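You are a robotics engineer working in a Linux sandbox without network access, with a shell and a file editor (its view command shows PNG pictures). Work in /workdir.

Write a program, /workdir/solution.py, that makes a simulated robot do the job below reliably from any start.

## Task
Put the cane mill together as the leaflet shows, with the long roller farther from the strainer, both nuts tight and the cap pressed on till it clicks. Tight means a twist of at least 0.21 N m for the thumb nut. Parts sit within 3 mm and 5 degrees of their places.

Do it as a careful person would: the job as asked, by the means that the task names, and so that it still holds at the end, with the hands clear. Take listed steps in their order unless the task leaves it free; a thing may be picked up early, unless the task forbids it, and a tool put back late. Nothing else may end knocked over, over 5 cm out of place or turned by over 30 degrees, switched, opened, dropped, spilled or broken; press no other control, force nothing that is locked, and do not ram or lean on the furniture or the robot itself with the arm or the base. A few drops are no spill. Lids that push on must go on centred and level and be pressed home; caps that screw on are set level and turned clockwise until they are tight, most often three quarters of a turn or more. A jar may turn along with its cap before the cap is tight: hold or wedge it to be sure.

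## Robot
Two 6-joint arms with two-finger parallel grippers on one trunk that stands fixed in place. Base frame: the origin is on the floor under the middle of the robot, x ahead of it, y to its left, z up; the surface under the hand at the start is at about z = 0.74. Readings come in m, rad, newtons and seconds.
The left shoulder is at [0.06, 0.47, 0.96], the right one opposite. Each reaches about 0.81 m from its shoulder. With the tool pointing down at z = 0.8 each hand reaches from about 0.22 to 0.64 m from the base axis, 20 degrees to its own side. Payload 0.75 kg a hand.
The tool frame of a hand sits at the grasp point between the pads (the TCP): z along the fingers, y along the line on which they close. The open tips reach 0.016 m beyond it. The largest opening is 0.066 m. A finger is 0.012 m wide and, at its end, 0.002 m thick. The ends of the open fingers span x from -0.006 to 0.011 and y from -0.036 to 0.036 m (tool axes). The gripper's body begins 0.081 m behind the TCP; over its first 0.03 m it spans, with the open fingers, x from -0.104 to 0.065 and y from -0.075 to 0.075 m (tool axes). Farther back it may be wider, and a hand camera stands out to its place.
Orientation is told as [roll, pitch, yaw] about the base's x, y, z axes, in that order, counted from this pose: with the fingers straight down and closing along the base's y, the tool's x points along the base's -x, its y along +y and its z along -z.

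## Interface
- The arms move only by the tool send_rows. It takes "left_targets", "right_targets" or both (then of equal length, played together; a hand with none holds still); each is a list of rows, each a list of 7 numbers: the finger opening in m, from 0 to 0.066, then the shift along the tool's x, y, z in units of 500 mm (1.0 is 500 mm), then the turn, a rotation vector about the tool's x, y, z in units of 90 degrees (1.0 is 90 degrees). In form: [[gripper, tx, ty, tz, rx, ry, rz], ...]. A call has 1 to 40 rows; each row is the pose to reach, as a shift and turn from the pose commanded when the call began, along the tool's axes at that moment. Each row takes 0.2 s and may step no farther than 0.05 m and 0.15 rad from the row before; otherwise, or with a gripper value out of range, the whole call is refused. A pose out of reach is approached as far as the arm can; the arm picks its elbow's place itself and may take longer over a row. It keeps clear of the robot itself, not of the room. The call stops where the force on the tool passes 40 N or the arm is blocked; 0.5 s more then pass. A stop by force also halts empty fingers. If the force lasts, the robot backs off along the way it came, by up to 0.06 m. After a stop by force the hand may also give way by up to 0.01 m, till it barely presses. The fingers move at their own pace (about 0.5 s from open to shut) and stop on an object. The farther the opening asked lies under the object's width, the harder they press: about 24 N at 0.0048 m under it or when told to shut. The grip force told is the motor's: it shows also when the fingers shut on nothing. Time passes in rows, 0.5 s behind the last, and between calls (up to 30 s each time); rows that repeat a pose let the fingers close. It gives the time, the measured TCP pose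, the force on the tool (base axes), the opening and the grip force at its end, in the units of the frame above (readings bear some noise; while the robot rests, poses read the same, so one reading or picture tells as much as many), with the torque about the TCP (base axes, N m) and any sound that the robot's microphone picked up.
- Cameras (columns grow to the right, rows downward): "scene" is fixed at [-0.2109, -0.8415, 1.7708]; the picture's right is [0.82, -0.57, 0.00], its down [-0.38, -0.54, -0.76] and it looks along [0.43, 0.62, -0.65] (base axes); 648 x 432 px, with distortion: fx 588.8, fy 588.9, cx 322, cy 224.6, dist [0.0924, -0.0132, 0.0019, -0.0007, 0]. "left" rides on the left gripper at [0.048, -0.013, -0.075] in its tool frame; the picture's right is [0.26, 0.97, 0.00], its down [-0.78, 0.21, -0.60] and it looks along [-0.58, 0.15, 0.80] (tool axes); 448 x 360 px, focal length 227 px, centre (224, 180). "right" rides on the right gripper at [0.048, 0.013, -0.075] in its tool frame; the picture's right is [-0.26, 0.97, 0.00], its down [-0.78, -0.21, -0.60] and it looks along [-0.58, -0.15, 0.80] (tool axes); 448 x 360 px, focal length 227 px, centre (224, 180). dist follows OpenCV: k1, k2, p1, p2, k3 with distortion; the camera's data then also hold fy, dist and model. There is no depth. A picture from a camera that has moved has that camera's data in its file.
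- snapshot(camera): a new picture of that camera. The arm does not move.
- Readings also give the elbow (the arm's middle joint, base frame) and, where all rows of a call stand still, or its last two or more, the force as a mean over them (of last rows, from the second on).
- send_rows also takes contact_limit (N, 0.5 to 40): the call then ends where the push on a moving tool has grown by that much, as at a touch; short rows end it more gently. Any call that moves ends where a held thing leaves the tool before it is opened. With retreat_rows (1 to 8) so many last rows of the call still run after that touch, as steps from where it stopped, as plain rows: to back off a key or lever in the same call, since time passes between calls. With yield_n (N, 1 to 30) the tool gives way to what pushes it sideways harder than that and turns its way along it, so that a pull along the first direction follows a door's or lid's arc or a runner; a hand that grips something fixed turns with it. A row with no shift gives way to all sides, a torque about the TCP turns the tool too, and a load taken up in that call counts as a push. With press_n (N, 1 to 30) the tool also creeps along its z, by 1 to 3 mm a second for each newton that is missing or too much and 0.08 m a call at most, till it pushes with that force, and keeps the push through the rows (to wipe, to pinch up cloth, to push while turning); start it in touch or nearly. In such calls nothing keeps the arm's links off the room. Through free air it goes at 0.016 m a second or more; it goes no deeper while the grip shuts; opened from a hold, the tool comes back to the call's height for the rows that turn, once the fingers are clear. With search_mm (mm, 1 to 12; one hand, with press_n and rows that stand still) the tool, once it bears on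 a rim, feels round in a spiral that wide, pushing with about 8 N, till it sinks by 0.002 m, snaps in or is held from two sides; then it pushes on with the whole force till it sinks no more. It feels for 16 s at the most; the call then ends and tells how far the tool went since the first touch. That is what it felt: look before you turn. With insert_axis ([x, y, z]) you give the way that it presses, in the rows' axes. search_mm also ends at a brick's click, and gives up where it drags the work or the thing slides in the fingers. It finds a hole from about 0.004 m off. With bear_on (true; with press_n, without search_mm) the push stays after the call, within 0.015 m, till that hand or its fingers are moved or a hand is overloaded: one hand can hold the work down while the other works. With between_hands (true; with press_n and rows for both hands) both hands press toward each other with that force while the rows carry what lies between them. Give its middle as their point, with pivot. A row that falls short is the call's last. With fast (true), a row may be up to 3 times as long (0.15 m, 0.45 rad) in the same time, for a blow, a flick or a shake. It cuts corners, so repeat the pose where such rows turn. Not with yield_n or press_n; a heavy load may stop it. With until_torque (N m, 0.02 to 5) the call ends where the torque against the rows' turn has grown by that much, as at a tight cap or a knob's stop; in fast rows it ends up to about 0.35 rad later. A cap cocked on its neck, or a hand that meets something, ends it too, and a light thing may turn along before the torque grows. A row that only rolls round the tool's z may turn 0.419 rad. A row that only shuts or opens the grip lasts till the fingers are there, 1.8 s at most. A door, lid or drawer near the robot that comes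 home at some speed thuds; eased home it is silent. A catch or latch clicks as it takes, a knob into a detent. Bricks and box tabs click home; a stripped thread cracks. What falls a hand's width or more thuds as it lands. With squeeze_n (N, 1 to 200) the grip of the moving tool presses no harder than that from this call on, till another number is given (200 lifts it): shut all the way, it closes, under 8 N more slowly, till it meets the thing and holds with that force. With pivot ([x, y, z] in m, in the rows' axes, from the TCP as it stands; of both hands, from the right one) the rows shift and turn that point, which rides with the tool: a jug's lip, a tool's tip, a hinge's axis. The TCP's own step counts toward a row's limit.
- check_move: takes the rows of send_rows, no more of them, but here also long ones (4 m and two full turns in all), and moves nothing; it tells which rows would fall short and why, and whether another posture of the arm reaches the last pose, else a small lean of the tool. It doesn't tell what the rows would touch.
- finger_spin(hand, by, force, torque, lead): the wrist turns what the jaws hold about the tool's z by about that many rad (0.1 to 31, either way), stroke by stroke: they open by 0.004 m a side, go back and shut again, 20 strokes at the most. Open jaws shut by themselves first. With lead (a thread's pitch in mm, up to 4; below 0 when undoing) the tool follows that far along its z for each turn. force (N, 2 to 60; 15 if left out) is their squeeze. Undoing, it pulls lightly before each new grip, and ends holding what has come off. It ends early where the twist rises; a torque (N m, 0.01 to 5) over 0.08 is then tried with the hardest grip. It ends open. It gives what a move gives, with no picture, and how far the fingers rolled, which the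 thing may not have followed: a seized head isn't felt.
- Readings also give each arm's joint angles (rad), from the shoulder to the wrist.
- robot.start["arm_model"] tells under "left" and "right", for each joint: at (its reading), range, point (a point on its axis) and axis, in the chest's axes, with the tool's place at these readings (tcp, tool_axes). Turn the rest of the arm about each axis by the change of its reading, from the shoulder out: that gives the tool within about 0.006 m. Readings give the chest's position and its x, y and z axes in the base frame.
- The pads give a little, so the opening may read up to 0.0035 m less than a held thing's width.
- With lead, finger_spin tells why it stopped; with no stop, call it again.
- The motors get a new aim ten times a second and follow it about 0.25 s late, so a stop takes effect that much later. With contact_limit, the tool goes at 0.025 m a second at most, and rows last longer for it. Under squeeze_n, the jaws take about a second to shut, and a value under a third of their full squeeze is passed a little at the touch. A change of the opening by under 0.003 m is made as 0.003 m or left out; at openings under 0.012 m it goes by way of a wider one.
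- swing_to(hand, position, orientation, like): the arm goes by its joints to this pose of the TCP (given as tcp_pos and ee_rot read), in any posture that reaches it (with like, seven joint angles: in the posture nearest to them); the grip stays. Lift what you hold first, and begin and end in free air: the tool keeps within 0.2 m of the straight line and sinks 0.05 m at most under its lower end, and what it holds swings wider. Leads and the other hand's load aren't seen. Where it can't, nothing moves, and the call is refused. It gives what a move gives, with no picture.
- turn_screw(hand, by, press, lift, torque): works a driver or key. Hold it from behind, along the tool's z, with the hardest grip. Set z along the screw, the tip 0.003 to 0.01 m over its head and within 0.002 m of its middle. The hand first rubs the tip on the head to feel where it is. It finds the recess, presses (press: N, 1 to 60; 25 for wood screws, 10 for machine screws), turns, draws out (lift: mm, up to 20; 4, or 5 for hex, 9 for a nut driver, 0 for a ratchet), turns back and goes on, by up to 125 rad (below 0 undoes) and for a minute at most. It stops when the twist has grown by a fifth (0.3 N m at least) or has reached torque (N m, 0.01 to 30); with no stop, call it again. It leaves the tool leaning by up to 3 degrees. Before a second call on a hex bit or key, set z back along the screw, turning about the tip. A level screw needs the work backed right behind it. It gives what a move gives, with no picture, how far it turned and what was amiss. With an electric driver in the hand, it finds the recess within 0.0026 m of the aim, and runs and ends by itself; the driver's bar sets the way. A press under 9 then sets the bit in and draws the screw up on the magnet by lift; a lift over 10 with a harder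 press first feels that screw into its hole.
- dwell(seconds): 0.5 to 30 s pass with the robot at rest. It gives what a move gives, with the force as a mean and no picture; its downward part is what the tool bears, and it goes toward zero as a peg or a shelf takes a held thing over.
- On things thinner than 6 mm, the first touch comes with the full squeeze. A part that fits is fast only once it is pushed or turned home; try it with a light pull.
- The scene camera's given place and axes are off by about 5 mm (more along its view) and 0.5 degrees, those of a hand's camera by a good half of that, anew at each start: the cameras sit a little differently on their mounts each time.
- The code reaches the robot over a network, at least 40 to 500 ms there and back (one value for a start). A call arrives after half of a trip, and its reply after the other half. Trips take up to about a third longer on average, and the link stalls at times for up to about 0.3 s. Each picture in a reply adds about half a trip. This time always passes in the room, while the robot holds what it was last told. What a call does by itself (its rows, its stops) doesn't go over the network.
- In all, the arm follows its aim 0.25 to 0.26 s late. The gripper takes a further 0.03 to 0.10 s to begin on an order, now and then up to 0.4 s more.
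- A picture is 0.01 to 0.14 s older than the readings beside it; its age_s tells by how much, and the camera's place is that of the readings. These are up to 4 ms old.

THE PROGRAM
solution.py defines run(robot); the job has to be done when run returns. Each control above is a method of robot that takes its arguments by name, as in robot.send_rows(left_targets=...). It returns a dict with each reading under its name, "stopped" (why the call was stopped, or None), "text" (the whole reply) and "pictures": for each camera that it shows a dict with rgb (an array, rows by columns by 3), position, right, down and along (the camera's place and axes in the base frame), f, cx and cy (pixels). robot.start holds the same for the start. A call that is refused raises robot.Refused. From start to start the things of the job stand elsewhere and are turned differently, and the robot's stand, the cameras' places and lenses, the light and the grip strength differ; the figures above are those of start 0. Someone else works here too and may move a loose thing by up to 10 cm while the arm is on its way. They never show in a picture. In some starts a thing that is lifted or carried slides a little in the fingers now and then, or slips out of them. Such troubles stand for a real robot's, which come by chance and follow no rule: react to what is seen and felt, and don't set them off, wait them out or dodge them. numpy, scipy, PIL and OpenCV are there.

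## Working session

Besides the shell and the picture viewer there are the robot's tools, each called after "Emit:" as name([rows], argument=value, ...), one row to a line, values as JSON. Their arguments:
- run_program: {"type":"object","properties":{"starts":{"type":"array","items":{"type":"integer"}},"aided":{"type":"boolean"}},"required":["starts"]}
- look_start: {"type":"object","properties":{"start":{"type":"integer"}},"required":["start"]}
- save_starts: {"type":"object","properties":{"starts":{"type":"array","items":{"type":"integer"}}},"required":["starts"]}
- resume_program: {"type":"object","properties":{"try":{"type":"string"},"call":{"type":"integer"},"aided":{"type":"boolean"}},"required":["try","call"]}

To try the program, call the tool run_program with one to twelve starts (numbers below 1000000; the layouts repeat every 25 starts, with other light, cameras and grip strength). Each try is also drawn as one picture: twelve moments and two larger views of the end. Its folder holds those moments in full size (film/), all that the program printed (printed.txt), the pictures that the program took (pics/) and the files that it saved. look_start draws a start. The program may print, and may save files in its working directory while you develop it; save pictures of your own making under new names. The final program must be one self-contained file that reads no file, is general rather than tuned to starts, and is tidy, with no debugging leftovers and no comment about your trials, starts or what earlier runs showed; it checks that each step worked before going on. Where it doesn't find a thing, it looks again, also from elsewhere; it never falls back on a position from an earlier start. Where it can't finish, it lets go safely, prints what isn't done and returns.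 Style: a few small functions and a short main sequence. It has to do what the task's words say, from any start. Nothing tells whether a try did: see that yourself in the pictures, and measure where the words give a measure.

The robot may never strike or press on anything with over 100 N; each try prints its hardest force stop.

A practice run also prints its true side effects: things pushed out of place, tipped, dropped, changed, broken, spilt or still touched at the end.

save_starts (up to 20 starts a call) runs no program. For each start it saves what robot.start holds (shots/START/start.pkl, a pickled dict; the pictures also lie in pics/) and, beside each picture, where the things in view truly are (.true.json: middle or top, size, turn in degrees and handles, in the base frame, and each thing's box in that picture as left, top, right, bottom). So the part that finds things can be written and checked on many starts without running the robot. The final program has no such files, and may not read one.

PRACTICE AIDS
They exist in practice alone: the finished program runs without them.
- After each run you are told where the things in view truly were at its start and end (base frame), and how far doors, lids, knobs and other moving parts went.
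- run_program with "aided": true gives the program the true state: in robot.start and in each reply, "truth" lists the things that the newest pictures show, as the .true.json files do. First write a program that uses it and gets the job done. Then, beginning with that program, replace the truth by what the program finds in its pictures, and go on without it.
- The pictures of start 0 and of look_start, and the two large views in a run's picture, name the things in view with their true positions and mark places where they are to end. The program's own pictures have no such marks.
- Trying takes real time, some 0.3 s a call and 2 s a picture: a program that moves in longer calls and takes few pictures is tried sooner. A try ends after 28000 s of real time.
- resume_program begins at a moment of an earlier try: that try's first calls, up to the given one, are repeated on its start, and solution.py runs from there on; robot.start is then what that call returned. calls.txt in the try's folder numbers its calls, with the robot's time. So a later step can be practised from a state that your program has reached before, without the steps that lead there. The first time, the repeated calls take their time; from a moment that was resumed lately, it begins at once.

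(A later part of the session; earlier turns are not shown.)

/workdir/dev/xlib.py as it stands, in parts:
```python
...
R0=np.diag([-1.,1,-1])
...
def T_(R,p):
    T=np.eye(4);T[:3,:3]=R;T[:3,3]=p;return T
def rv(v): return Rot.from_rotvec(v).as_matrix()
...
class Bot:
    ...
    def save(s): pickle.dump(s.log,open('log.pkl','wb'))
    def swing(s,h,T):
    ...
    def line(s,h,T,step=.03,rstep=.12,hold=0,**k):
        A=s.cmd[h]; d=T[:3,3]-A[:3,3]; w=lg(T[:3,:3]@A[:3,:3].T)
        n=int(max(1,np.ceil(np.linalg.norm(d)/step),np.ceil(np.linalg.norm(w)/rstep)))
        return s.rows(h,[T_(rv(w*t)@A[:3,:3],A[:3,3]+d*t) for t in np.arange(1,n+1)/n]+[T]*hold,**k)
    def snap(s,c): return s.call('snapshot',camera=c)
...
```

```bash
cd /workdir; cat > dev/mont.py <<'E'
import sys,glob
from PIL import Image,ImageDraw
def mont(files,out,cols=3,scale=1.5,rot=True,crop=None):
    ims=[]
    for p in files:
        a=Image.open(p).convert('RGB')
        if crop: a=a.crop(crop)
        if rot and 'scene' not in p: a=a.rotate(180)
        a=a.resize((int(a.width*scale),int(a.height*scale)),Image.BICUBIC)
        ImageDraw.Draw(a).text((3,3),p.split('/')[-1],fill=(255,0,255)); ims.append(a)
    w=max(a.width for a in ims);h=max(a.height for a in ims)
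    im=Image.new('RGB',(w*cols,h*((len(ims)+cols-1)//cols)))
    for i,a in enumerate(ims): im.paste(a,((i%cols)*w,(i//cols)*h))
    im.save(out)
if __name__=='__main__':
    d=glob.glob(f'runs/{sys.argv[1]}*')[0]; cols=int(sys.argv[2]); sc=float(sys.argv[3])
    fs=[f for a in sys.argv[4:] for f in sorted(glob.glob(f'{d}/pics/{a}*.png'))]
    mont(fs,'v/a.png',cols,sc)
E
ls runs/004_start0/pics/*.png; python3 - <<'E'
import sys; sys.path.insert(0,'dev')
from mont import *
f=sorted(glob.glob('runs/004_start0/pics/*right.png'))[1:]
mont(f[:6],'v/a.png',3,1.5); mont(f[6:],'v/b.png',2,2.2)
E
```

```text
runs/004_start0/pics/000_left.png
runs/004_start0/pics/000_right.png
runs/004_start0/pics/000_scene.png
runs/004_start0/pics/004_right.png
runs/004_start0/pics/008_right.png
runs/004_start0/pics/011_right.png
runs/004_start0/pics/014_right.png
runs/004_start0/pics/017_right.png
runs/004_start0/pics/019_right.png
runs/004_start0/pics/024_right.png
runs/004_start0/pics/026_right.png
runs/004_start0/pics/029_right.png
runs/004_start0/pics/030_scene.png
```

View /workdir/v/a.png

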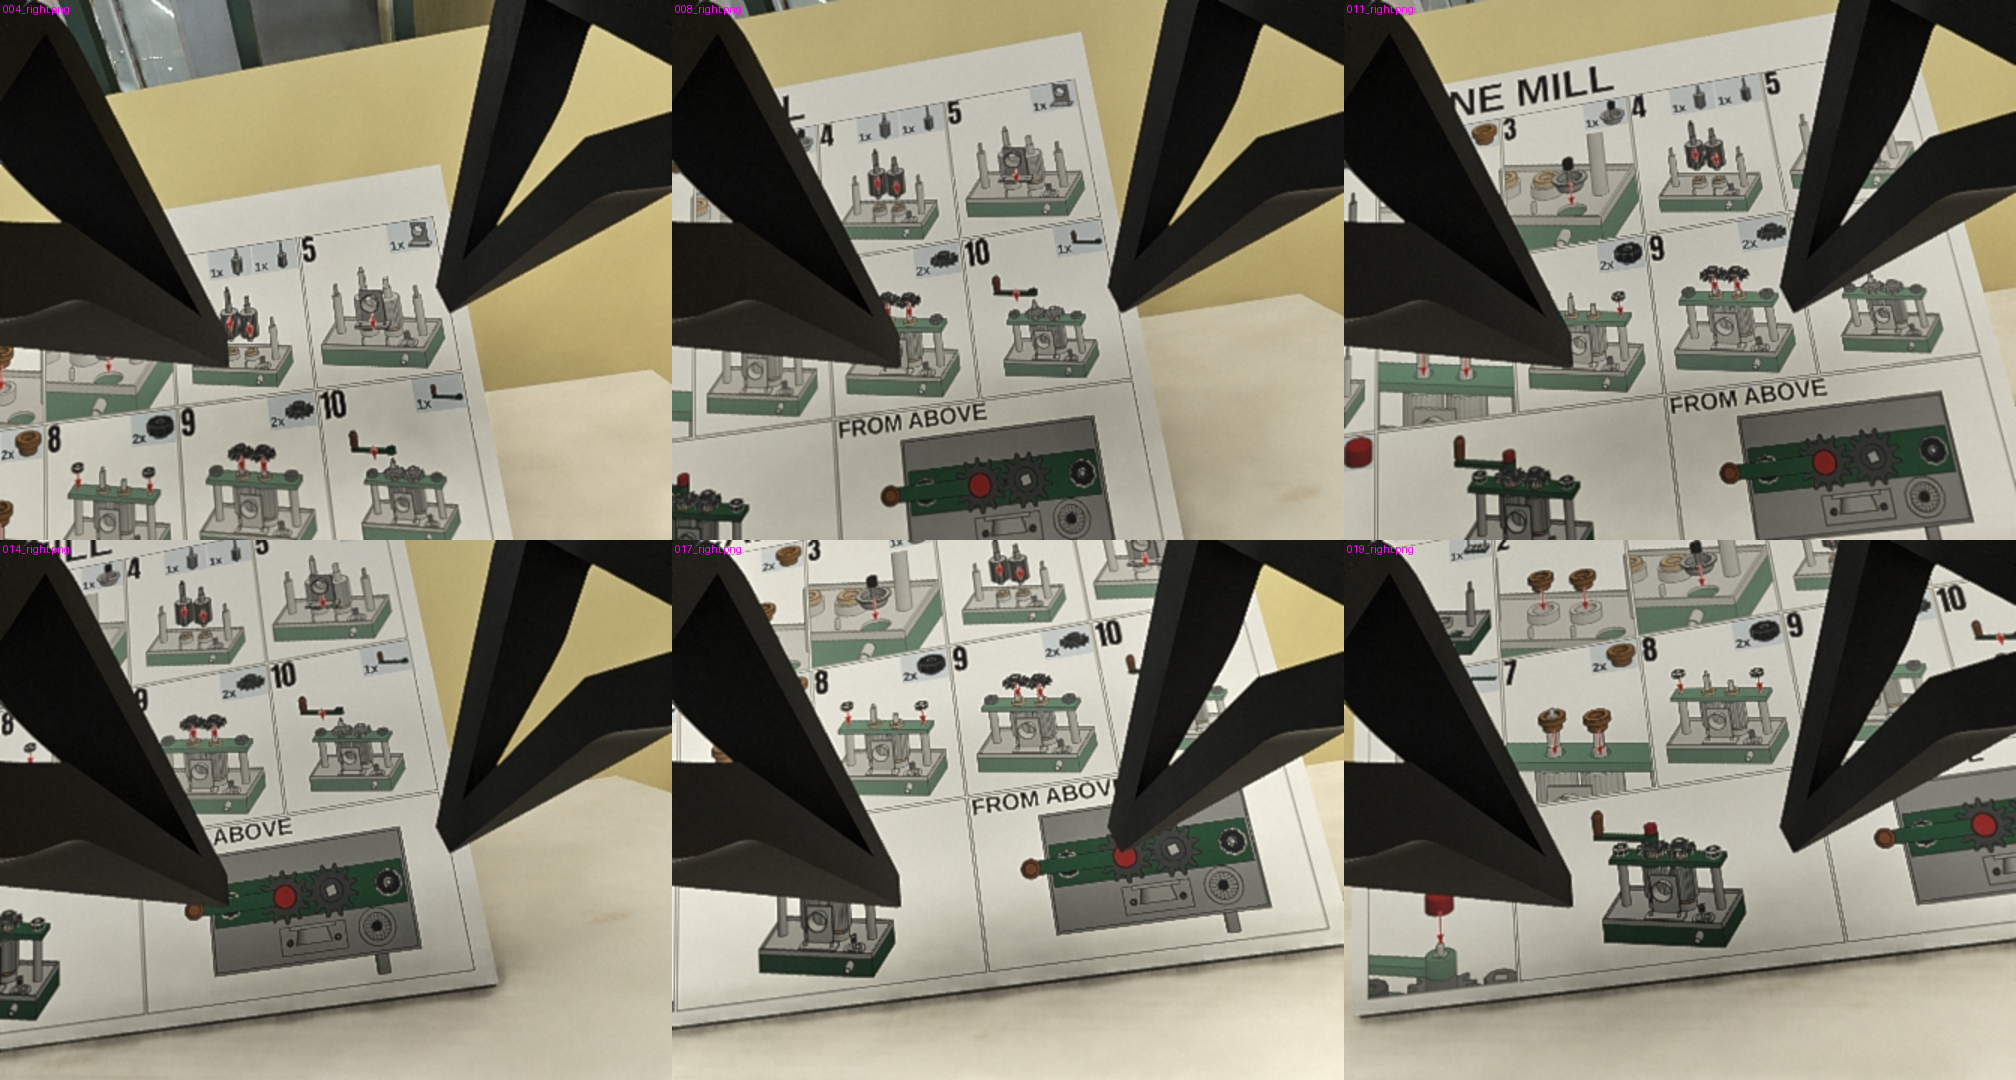

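View /workdir/v/b.png

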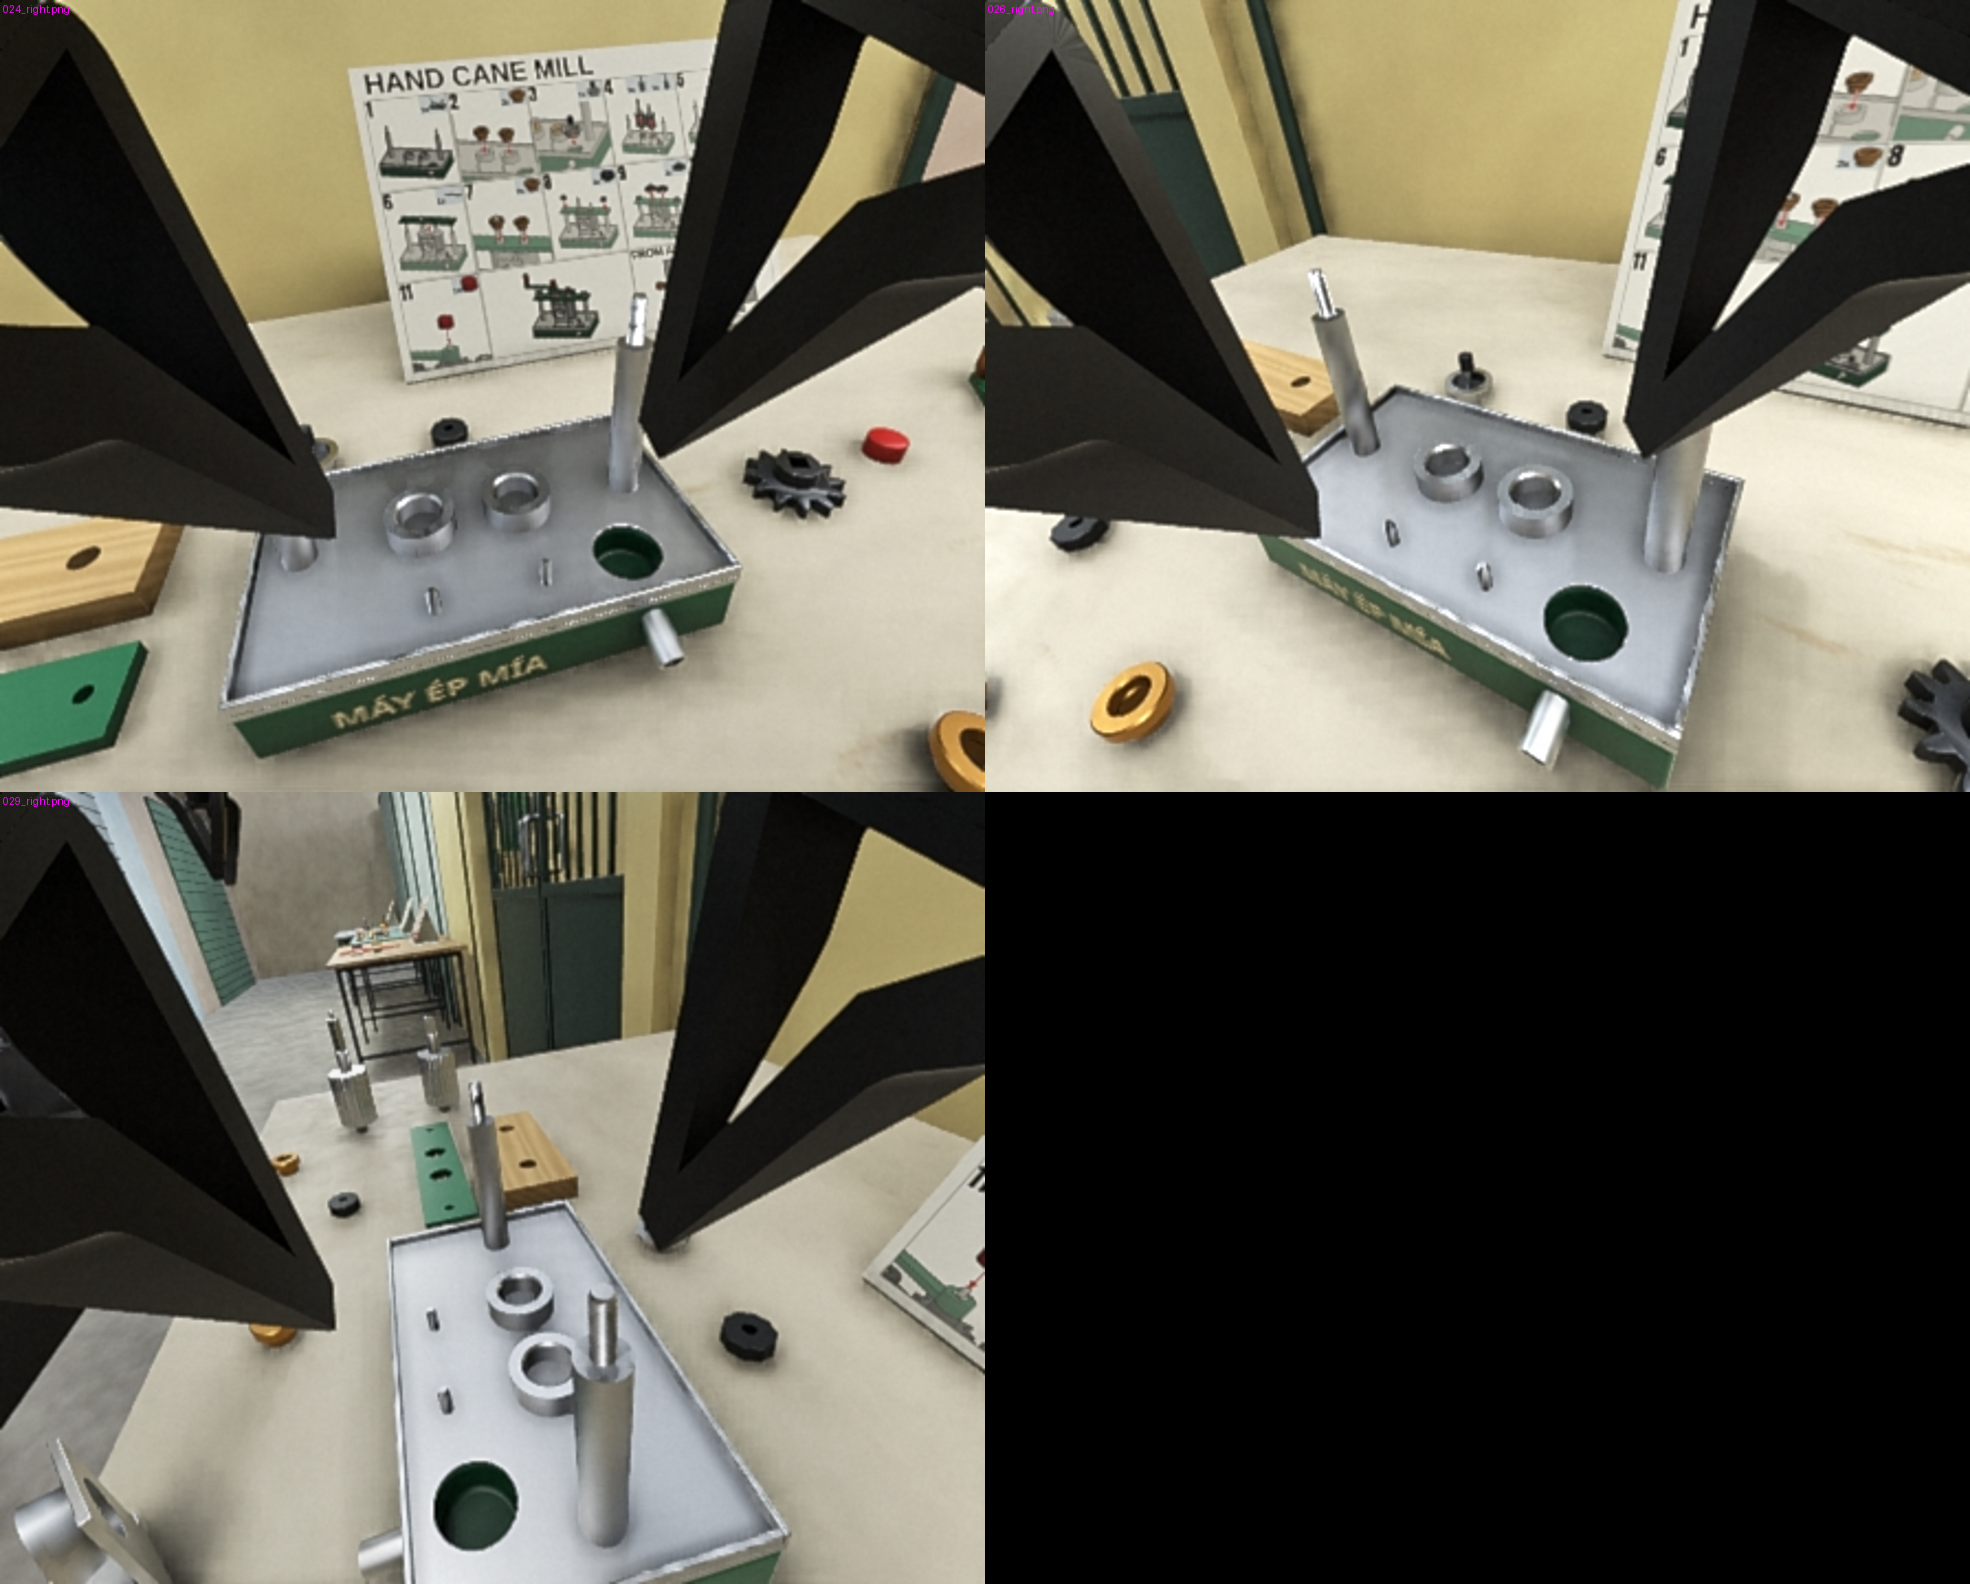

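```bash
cd /workdir; cat >> dev/xlib.py <<'E'
SH={'left':np.array([.06,.47,.96]),'right':np.array([.06,-.47,.96])}
def az(h,p): return np.arctan2(p[1]-SH[h][1],p[0]-SH[h][0])
def ori(a,tilt,spin=0): return rv([0,0,a])@rv([0,-tilt,0])@rv([0,0,spin])@R0
def viewR(b,h,target,dist,R,px=(224,110)):
    M=b.mount[h]; ray=np.array([(px[0]-224)/227,(px[1]-180)/227,1]); ray/=np.linalg.norm(ray)
    return T_(R,np.array(target)-R@(M[:3,3]+M[:3,:3]@ray*dist))
E
cat > dev/x3.py <<'E'
def run(robot):
    b=Bot(robot)
    T={}
    for t in robot.start['truth']: T.setdefault(t['name'],[]).append(np.array(t['centre']))
    def view(h,t,d,tilt,spin,zmin,px=(224,120)):
        P=viewR(b,h,t,d,ori(az(h,t),tilt,spin),px)
        P[2,3]=max(P[2,3],zmin)+.01
        U=b.cmd[h].copy(); U[2,3]=max(U[2,3],P[2,3])
        if b.swing(h,P): b.snap(h); print('view',len(b.log),h,t,d,tilt,spin)
    def up(h,z=.97):
        U=b.cmd[h].copy(); U[2,3]=z; U[:2,3]+=(SH[h][:2]-U[:2,3])*.1; b.line(h,U)
    def over(h,t,z=.97):
        p=np.r_[t[:2]+(SH[h][:2]-t[:2])*.12,z]; b.swing(h,T_(ori(az(h,t),.2),p))
    for n,i in(('bronze bush',3),('mill gear',1),('shaft cap',0),('mill crank',0),('feed guide',0)):
        t=T[n][i]; over('right',t); z=.79 if n not in('mill crank','feed guide') else .85
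        d=.115 if z<.8 else .17
        for tilt,spin in((-.3,0),(0.1,0),(0,1.5),(0,-1.5),(.7,0)):
            if n=='feed guide' and tilt>.5: tilt=.4
            view('right',t,d+(.02 if tilt>.5 else 0),tilt,spin,z)
        up('right')
    b.swing('right',T_(ori(0,0),[.3,-.45,1.0]))
    for n,i in(('thumb nut',0),('long roller',0),('short roller',0),('mill bridge',0),('juice strainer',0)):
        t=T[n][i]; over('left',t,1.0); z=.79 if 'roller' not in n else .93
        if n=='mill bridge': z=.85
        if n=='juice strainer':
            for tilt,spin in((.35,0),(.4,1),(.7,0)): view('left',t,.135,tilt,spin,.82)
        else:
            for tilt,spin in((-.3,0),(0.1,0),(0,1.5),(0,-1.5)):
                view('left',t+[0,0,.04*('roller' in n)],.115 if z<.8 else .17,tilt,spin,z)
        up('left',1.0)
    for n,y in(('long roller',.44),):
        t=T[n][0]
        for z,sp in((.86,0),(.80,0)):
            b.swing('left',T_(ori(-.6,.9,0),[.26,.33,1.0]))
            P=T_(ori(.0,.9,0),[.29,.44,z+.03]); b.swing('left',P); b.snap('left')
    b.save()
E
cat dev/xlib.py dev/x3.py > solution.py
```

```text
(no output)
```

Emit:
run_program(starts=[0], aided=true)

```text
start 0: the program ran to its end; ended at 163 s after 115 calls; force stops 0; side effects: none; picture: runs/005_start0/film.png
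truly, at the start (base frame, m): bronze bush middle [0.279, 0.368, 0.75], turned 166.0 degrees; bronze bush middle [0.26, 0.181, 0.75], turned 149.0 degrees; bronze bush middle [0.309, 0.099, 0.75], turned -133.0 degrees; bronze bush middle [0.314, -0.17, 0.75], turned 37.0 degrees; juice strainer middle [0.602, 0.102, 0.76], turned 83.0 degrees; feed guide middle [0.264, -0.047, 0.78], turned -53.0 degrees; long roller middle [0.364, 0.448, 0.818], turned 58.0 degrees; mill gear middle [0.473, -0.22, 0.751], turned 153.0 degrees; short roller middle [0.476, 0.466, 0.804], turned -76.0 degrees; mill gear middle [0.312, -0.312, 0.751], turned -151.0 degrees; mill bridge middle [0.447, 0.295, 0.745], turned -90.0 degrees; mill crank middle [0.483, -0.418, 0.769], turned -38.0 degrees; thumb nut middle [0.35, 0.249, 0.748], turned -100.0 degrees; thumb nut middle [0.598, -0.006, 0.748], turned -81.0 degrees; shaft cap middle [0.482, -0.304, 0.748], turned 124.0 degrees; cane mill base middle [0.452, 0.0, 0.82], turned -90.0 degrees
truly, at the end (base frame, m): bronze bush middle [0.279, 0.368, 0.75], turned 166.0 degrees; bronze bush middle [0.26, 0.181, 0.75], turned 149.0 degrees; bronze bush middle [0.309, 0.099, 0.75], turned -133.0 degrees; juice strainer middle [0.602, 0.102, 0.76], turned 83.0 degrees; feed guide middle [0.264, -0.047, 0.78], turned -53.0 degrees; long roller middle [0.364, 0.448, 0.818], turned 58.0 degrees; mill gear middle [0.473, -0.22, 0.751], turned 153.0 degrees; short roller middle [0.476, 0.466, 0.804], turned -76.0 degrees; mill gear middle [0.312, -0.312, 0.751], turned -151.0 degrees; mill bridge middle [0.447, 0.295, 0.745], turned -90.0 degrees; mill crank middle [0.483, -0.418, 0.769], turned -38.0 degrees; thumb nut middle [0.35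, 0.249, 0.748], turned -100.0 degrees; thumb nut middle [0.598, -0.006, 0.748], turned -81.0 degrees; shaft cap middle [0.482, -0.304, 0.748], turned 124.0 degrees; roller holder middle [0.53, 0.275, 0.752], turned -90.0 degrees
view 4 right [ 0.314 -0.17   0.75 ] 0.115 -0.3 0
view 6 right [ 0.314 -0.17   0.75 ] 0.115 0.1 0
view 8 right [ 0.314 -0.17   0.75 ] 0.115 0 1.5
view 10 right [ 0.314 -0.17   0.75 ] 0.115 0 -1.5
view 12 right [ 0.314 -0.17   0.75 ] 0.135 0.7 0
view 16 right [ 0.312 -0.312  0.751] 0.115 -0.3 0
view 18 right [ 0.312 -0.312  0.751] 0.115 0.1 0
view 20 right [ 0.312 -0.312  0.751] 0.115 0 1.5
view 22 right [ 0.312 -0.312  0.751] 0.115 0 -1.5
view 24 right [ 0.312 -0.312  0.751] 0.135 0.7 0
view 28 right [ 0.482 -0.304  0.748] 0.115 -0.3 0
view 30 right [ 0.482 -0.304  0.748] 0.115 0.1 0
view 32 right [ 0.482 -0.304  0.748] 0.115 0 1.5
view 34 right [ 0.482 -0.304  0.748] 0.115 0 -1.5
view 36 right [ 0.482 -0.304  0.748] 0.135 0.7 0
view 40 right [ 0.483 -0.418  0.769] 0.17 -0.3 0
view 42 right [ 0.483 -0.418  0.769] 0.17 0.1 0
view 44 right [ 0.483 -0.418  0.769] 0.17 0 1.5
view 46 right [ 0.483 -0.418  0.769] 0.17 0 -1.5
view 48 right [ 0.483 -0.418  0.769] 0.19 0.7 0
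view 52 right [ 0.264 -0.047  0.78 ] 0.17 -0.3 0
view 54 right [ 0.264 -0.047  0.78 ] 0.17 0.1 0
view 56 right [ 0.264 -0.047  0.78 ] 0.17 0 1.5
view 58 right [ 0.264 -0.047  0.78 ] 0.17 0 -1.5
view 60 right [ 0.264 -0.047  0.78 ] 0.17 0.4 0
view 65 left [0.35  0.249 0.748] 0.115 -0.3 0
view 67 left [0.35  0.249 0.748] 0.115 0.1 0
view 69 left [0.35  0.249 0.748] 0.115 0 1.5
view 71 left [0.35  0.249 0.748] 0.115 0 -1.5
view 75 left [0.364 0.448 0.858] 0.17 -0.3 0
view 77 left [0.364 0.448 0.858] 0.17 0.1 0
view 79 left [0.364 0.448 0.858] 0.17 0 1.5
view 81 left [0.364 0.448 0.858] 0.17 0 -1.5
view 85 left [0.476 0.466 0.844] 0.17 -0.3 0
view 87 left [0.476 0.466 0.844] 0.17 0.1 0
view 89 left [0.476 0.466 0.844] 0.17 0 1.5
view 91 left [0.476 0.466 0.844] 0.17 0 -1.5
view 95 left [0.447 0.295 0.745] 0.17 -0.3 0
view 97 left [0.447 0.295 0.745] 0.17 0.1 0
view 99 left [0.447 0.295 0.745] 0.17 0 1.5
view 101 left [0.447 0.295 0.745] 0.17 0 -1.5
view 105 left [0.602 0.102 0.76 ] 0.135 0.35 0
view 107 left [0.602 0.102 0.76 ] 0.135 0.4 1
view 109 left [0.602 0.102 0.76 ] 0.135 0.7 0
refused it found no way there; nothing moved [0.29 0.44 0.89]
refused it found no way there; nothing moved [0.29 0.44 0.83]
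```

```bash
cd /workdir; python3 - <<'E'
import sys; sys.path.insert(0,'dev')
from mont import *
f=sorted(glob.glob('runs/005_start0/pics/*right.png'))[1:]
mont(f[:15],'v/a.png',5,2.2,crop=(134,20,314,200)); mont(f[15:25],'v/b.png',4,1.7,crop=(84,0,364,240))
f=sorted(glob.glob('runs/005_start0/pics/*left.png'))[1:]
mont(f[:4]+f[16:19],'v/c.png',4,2.5,crop=(134,20,314,200));mont(f[4:16],'v/d.png',4,1.7,crop=(84,0,364,240))
E
```

```text
(no output)
```

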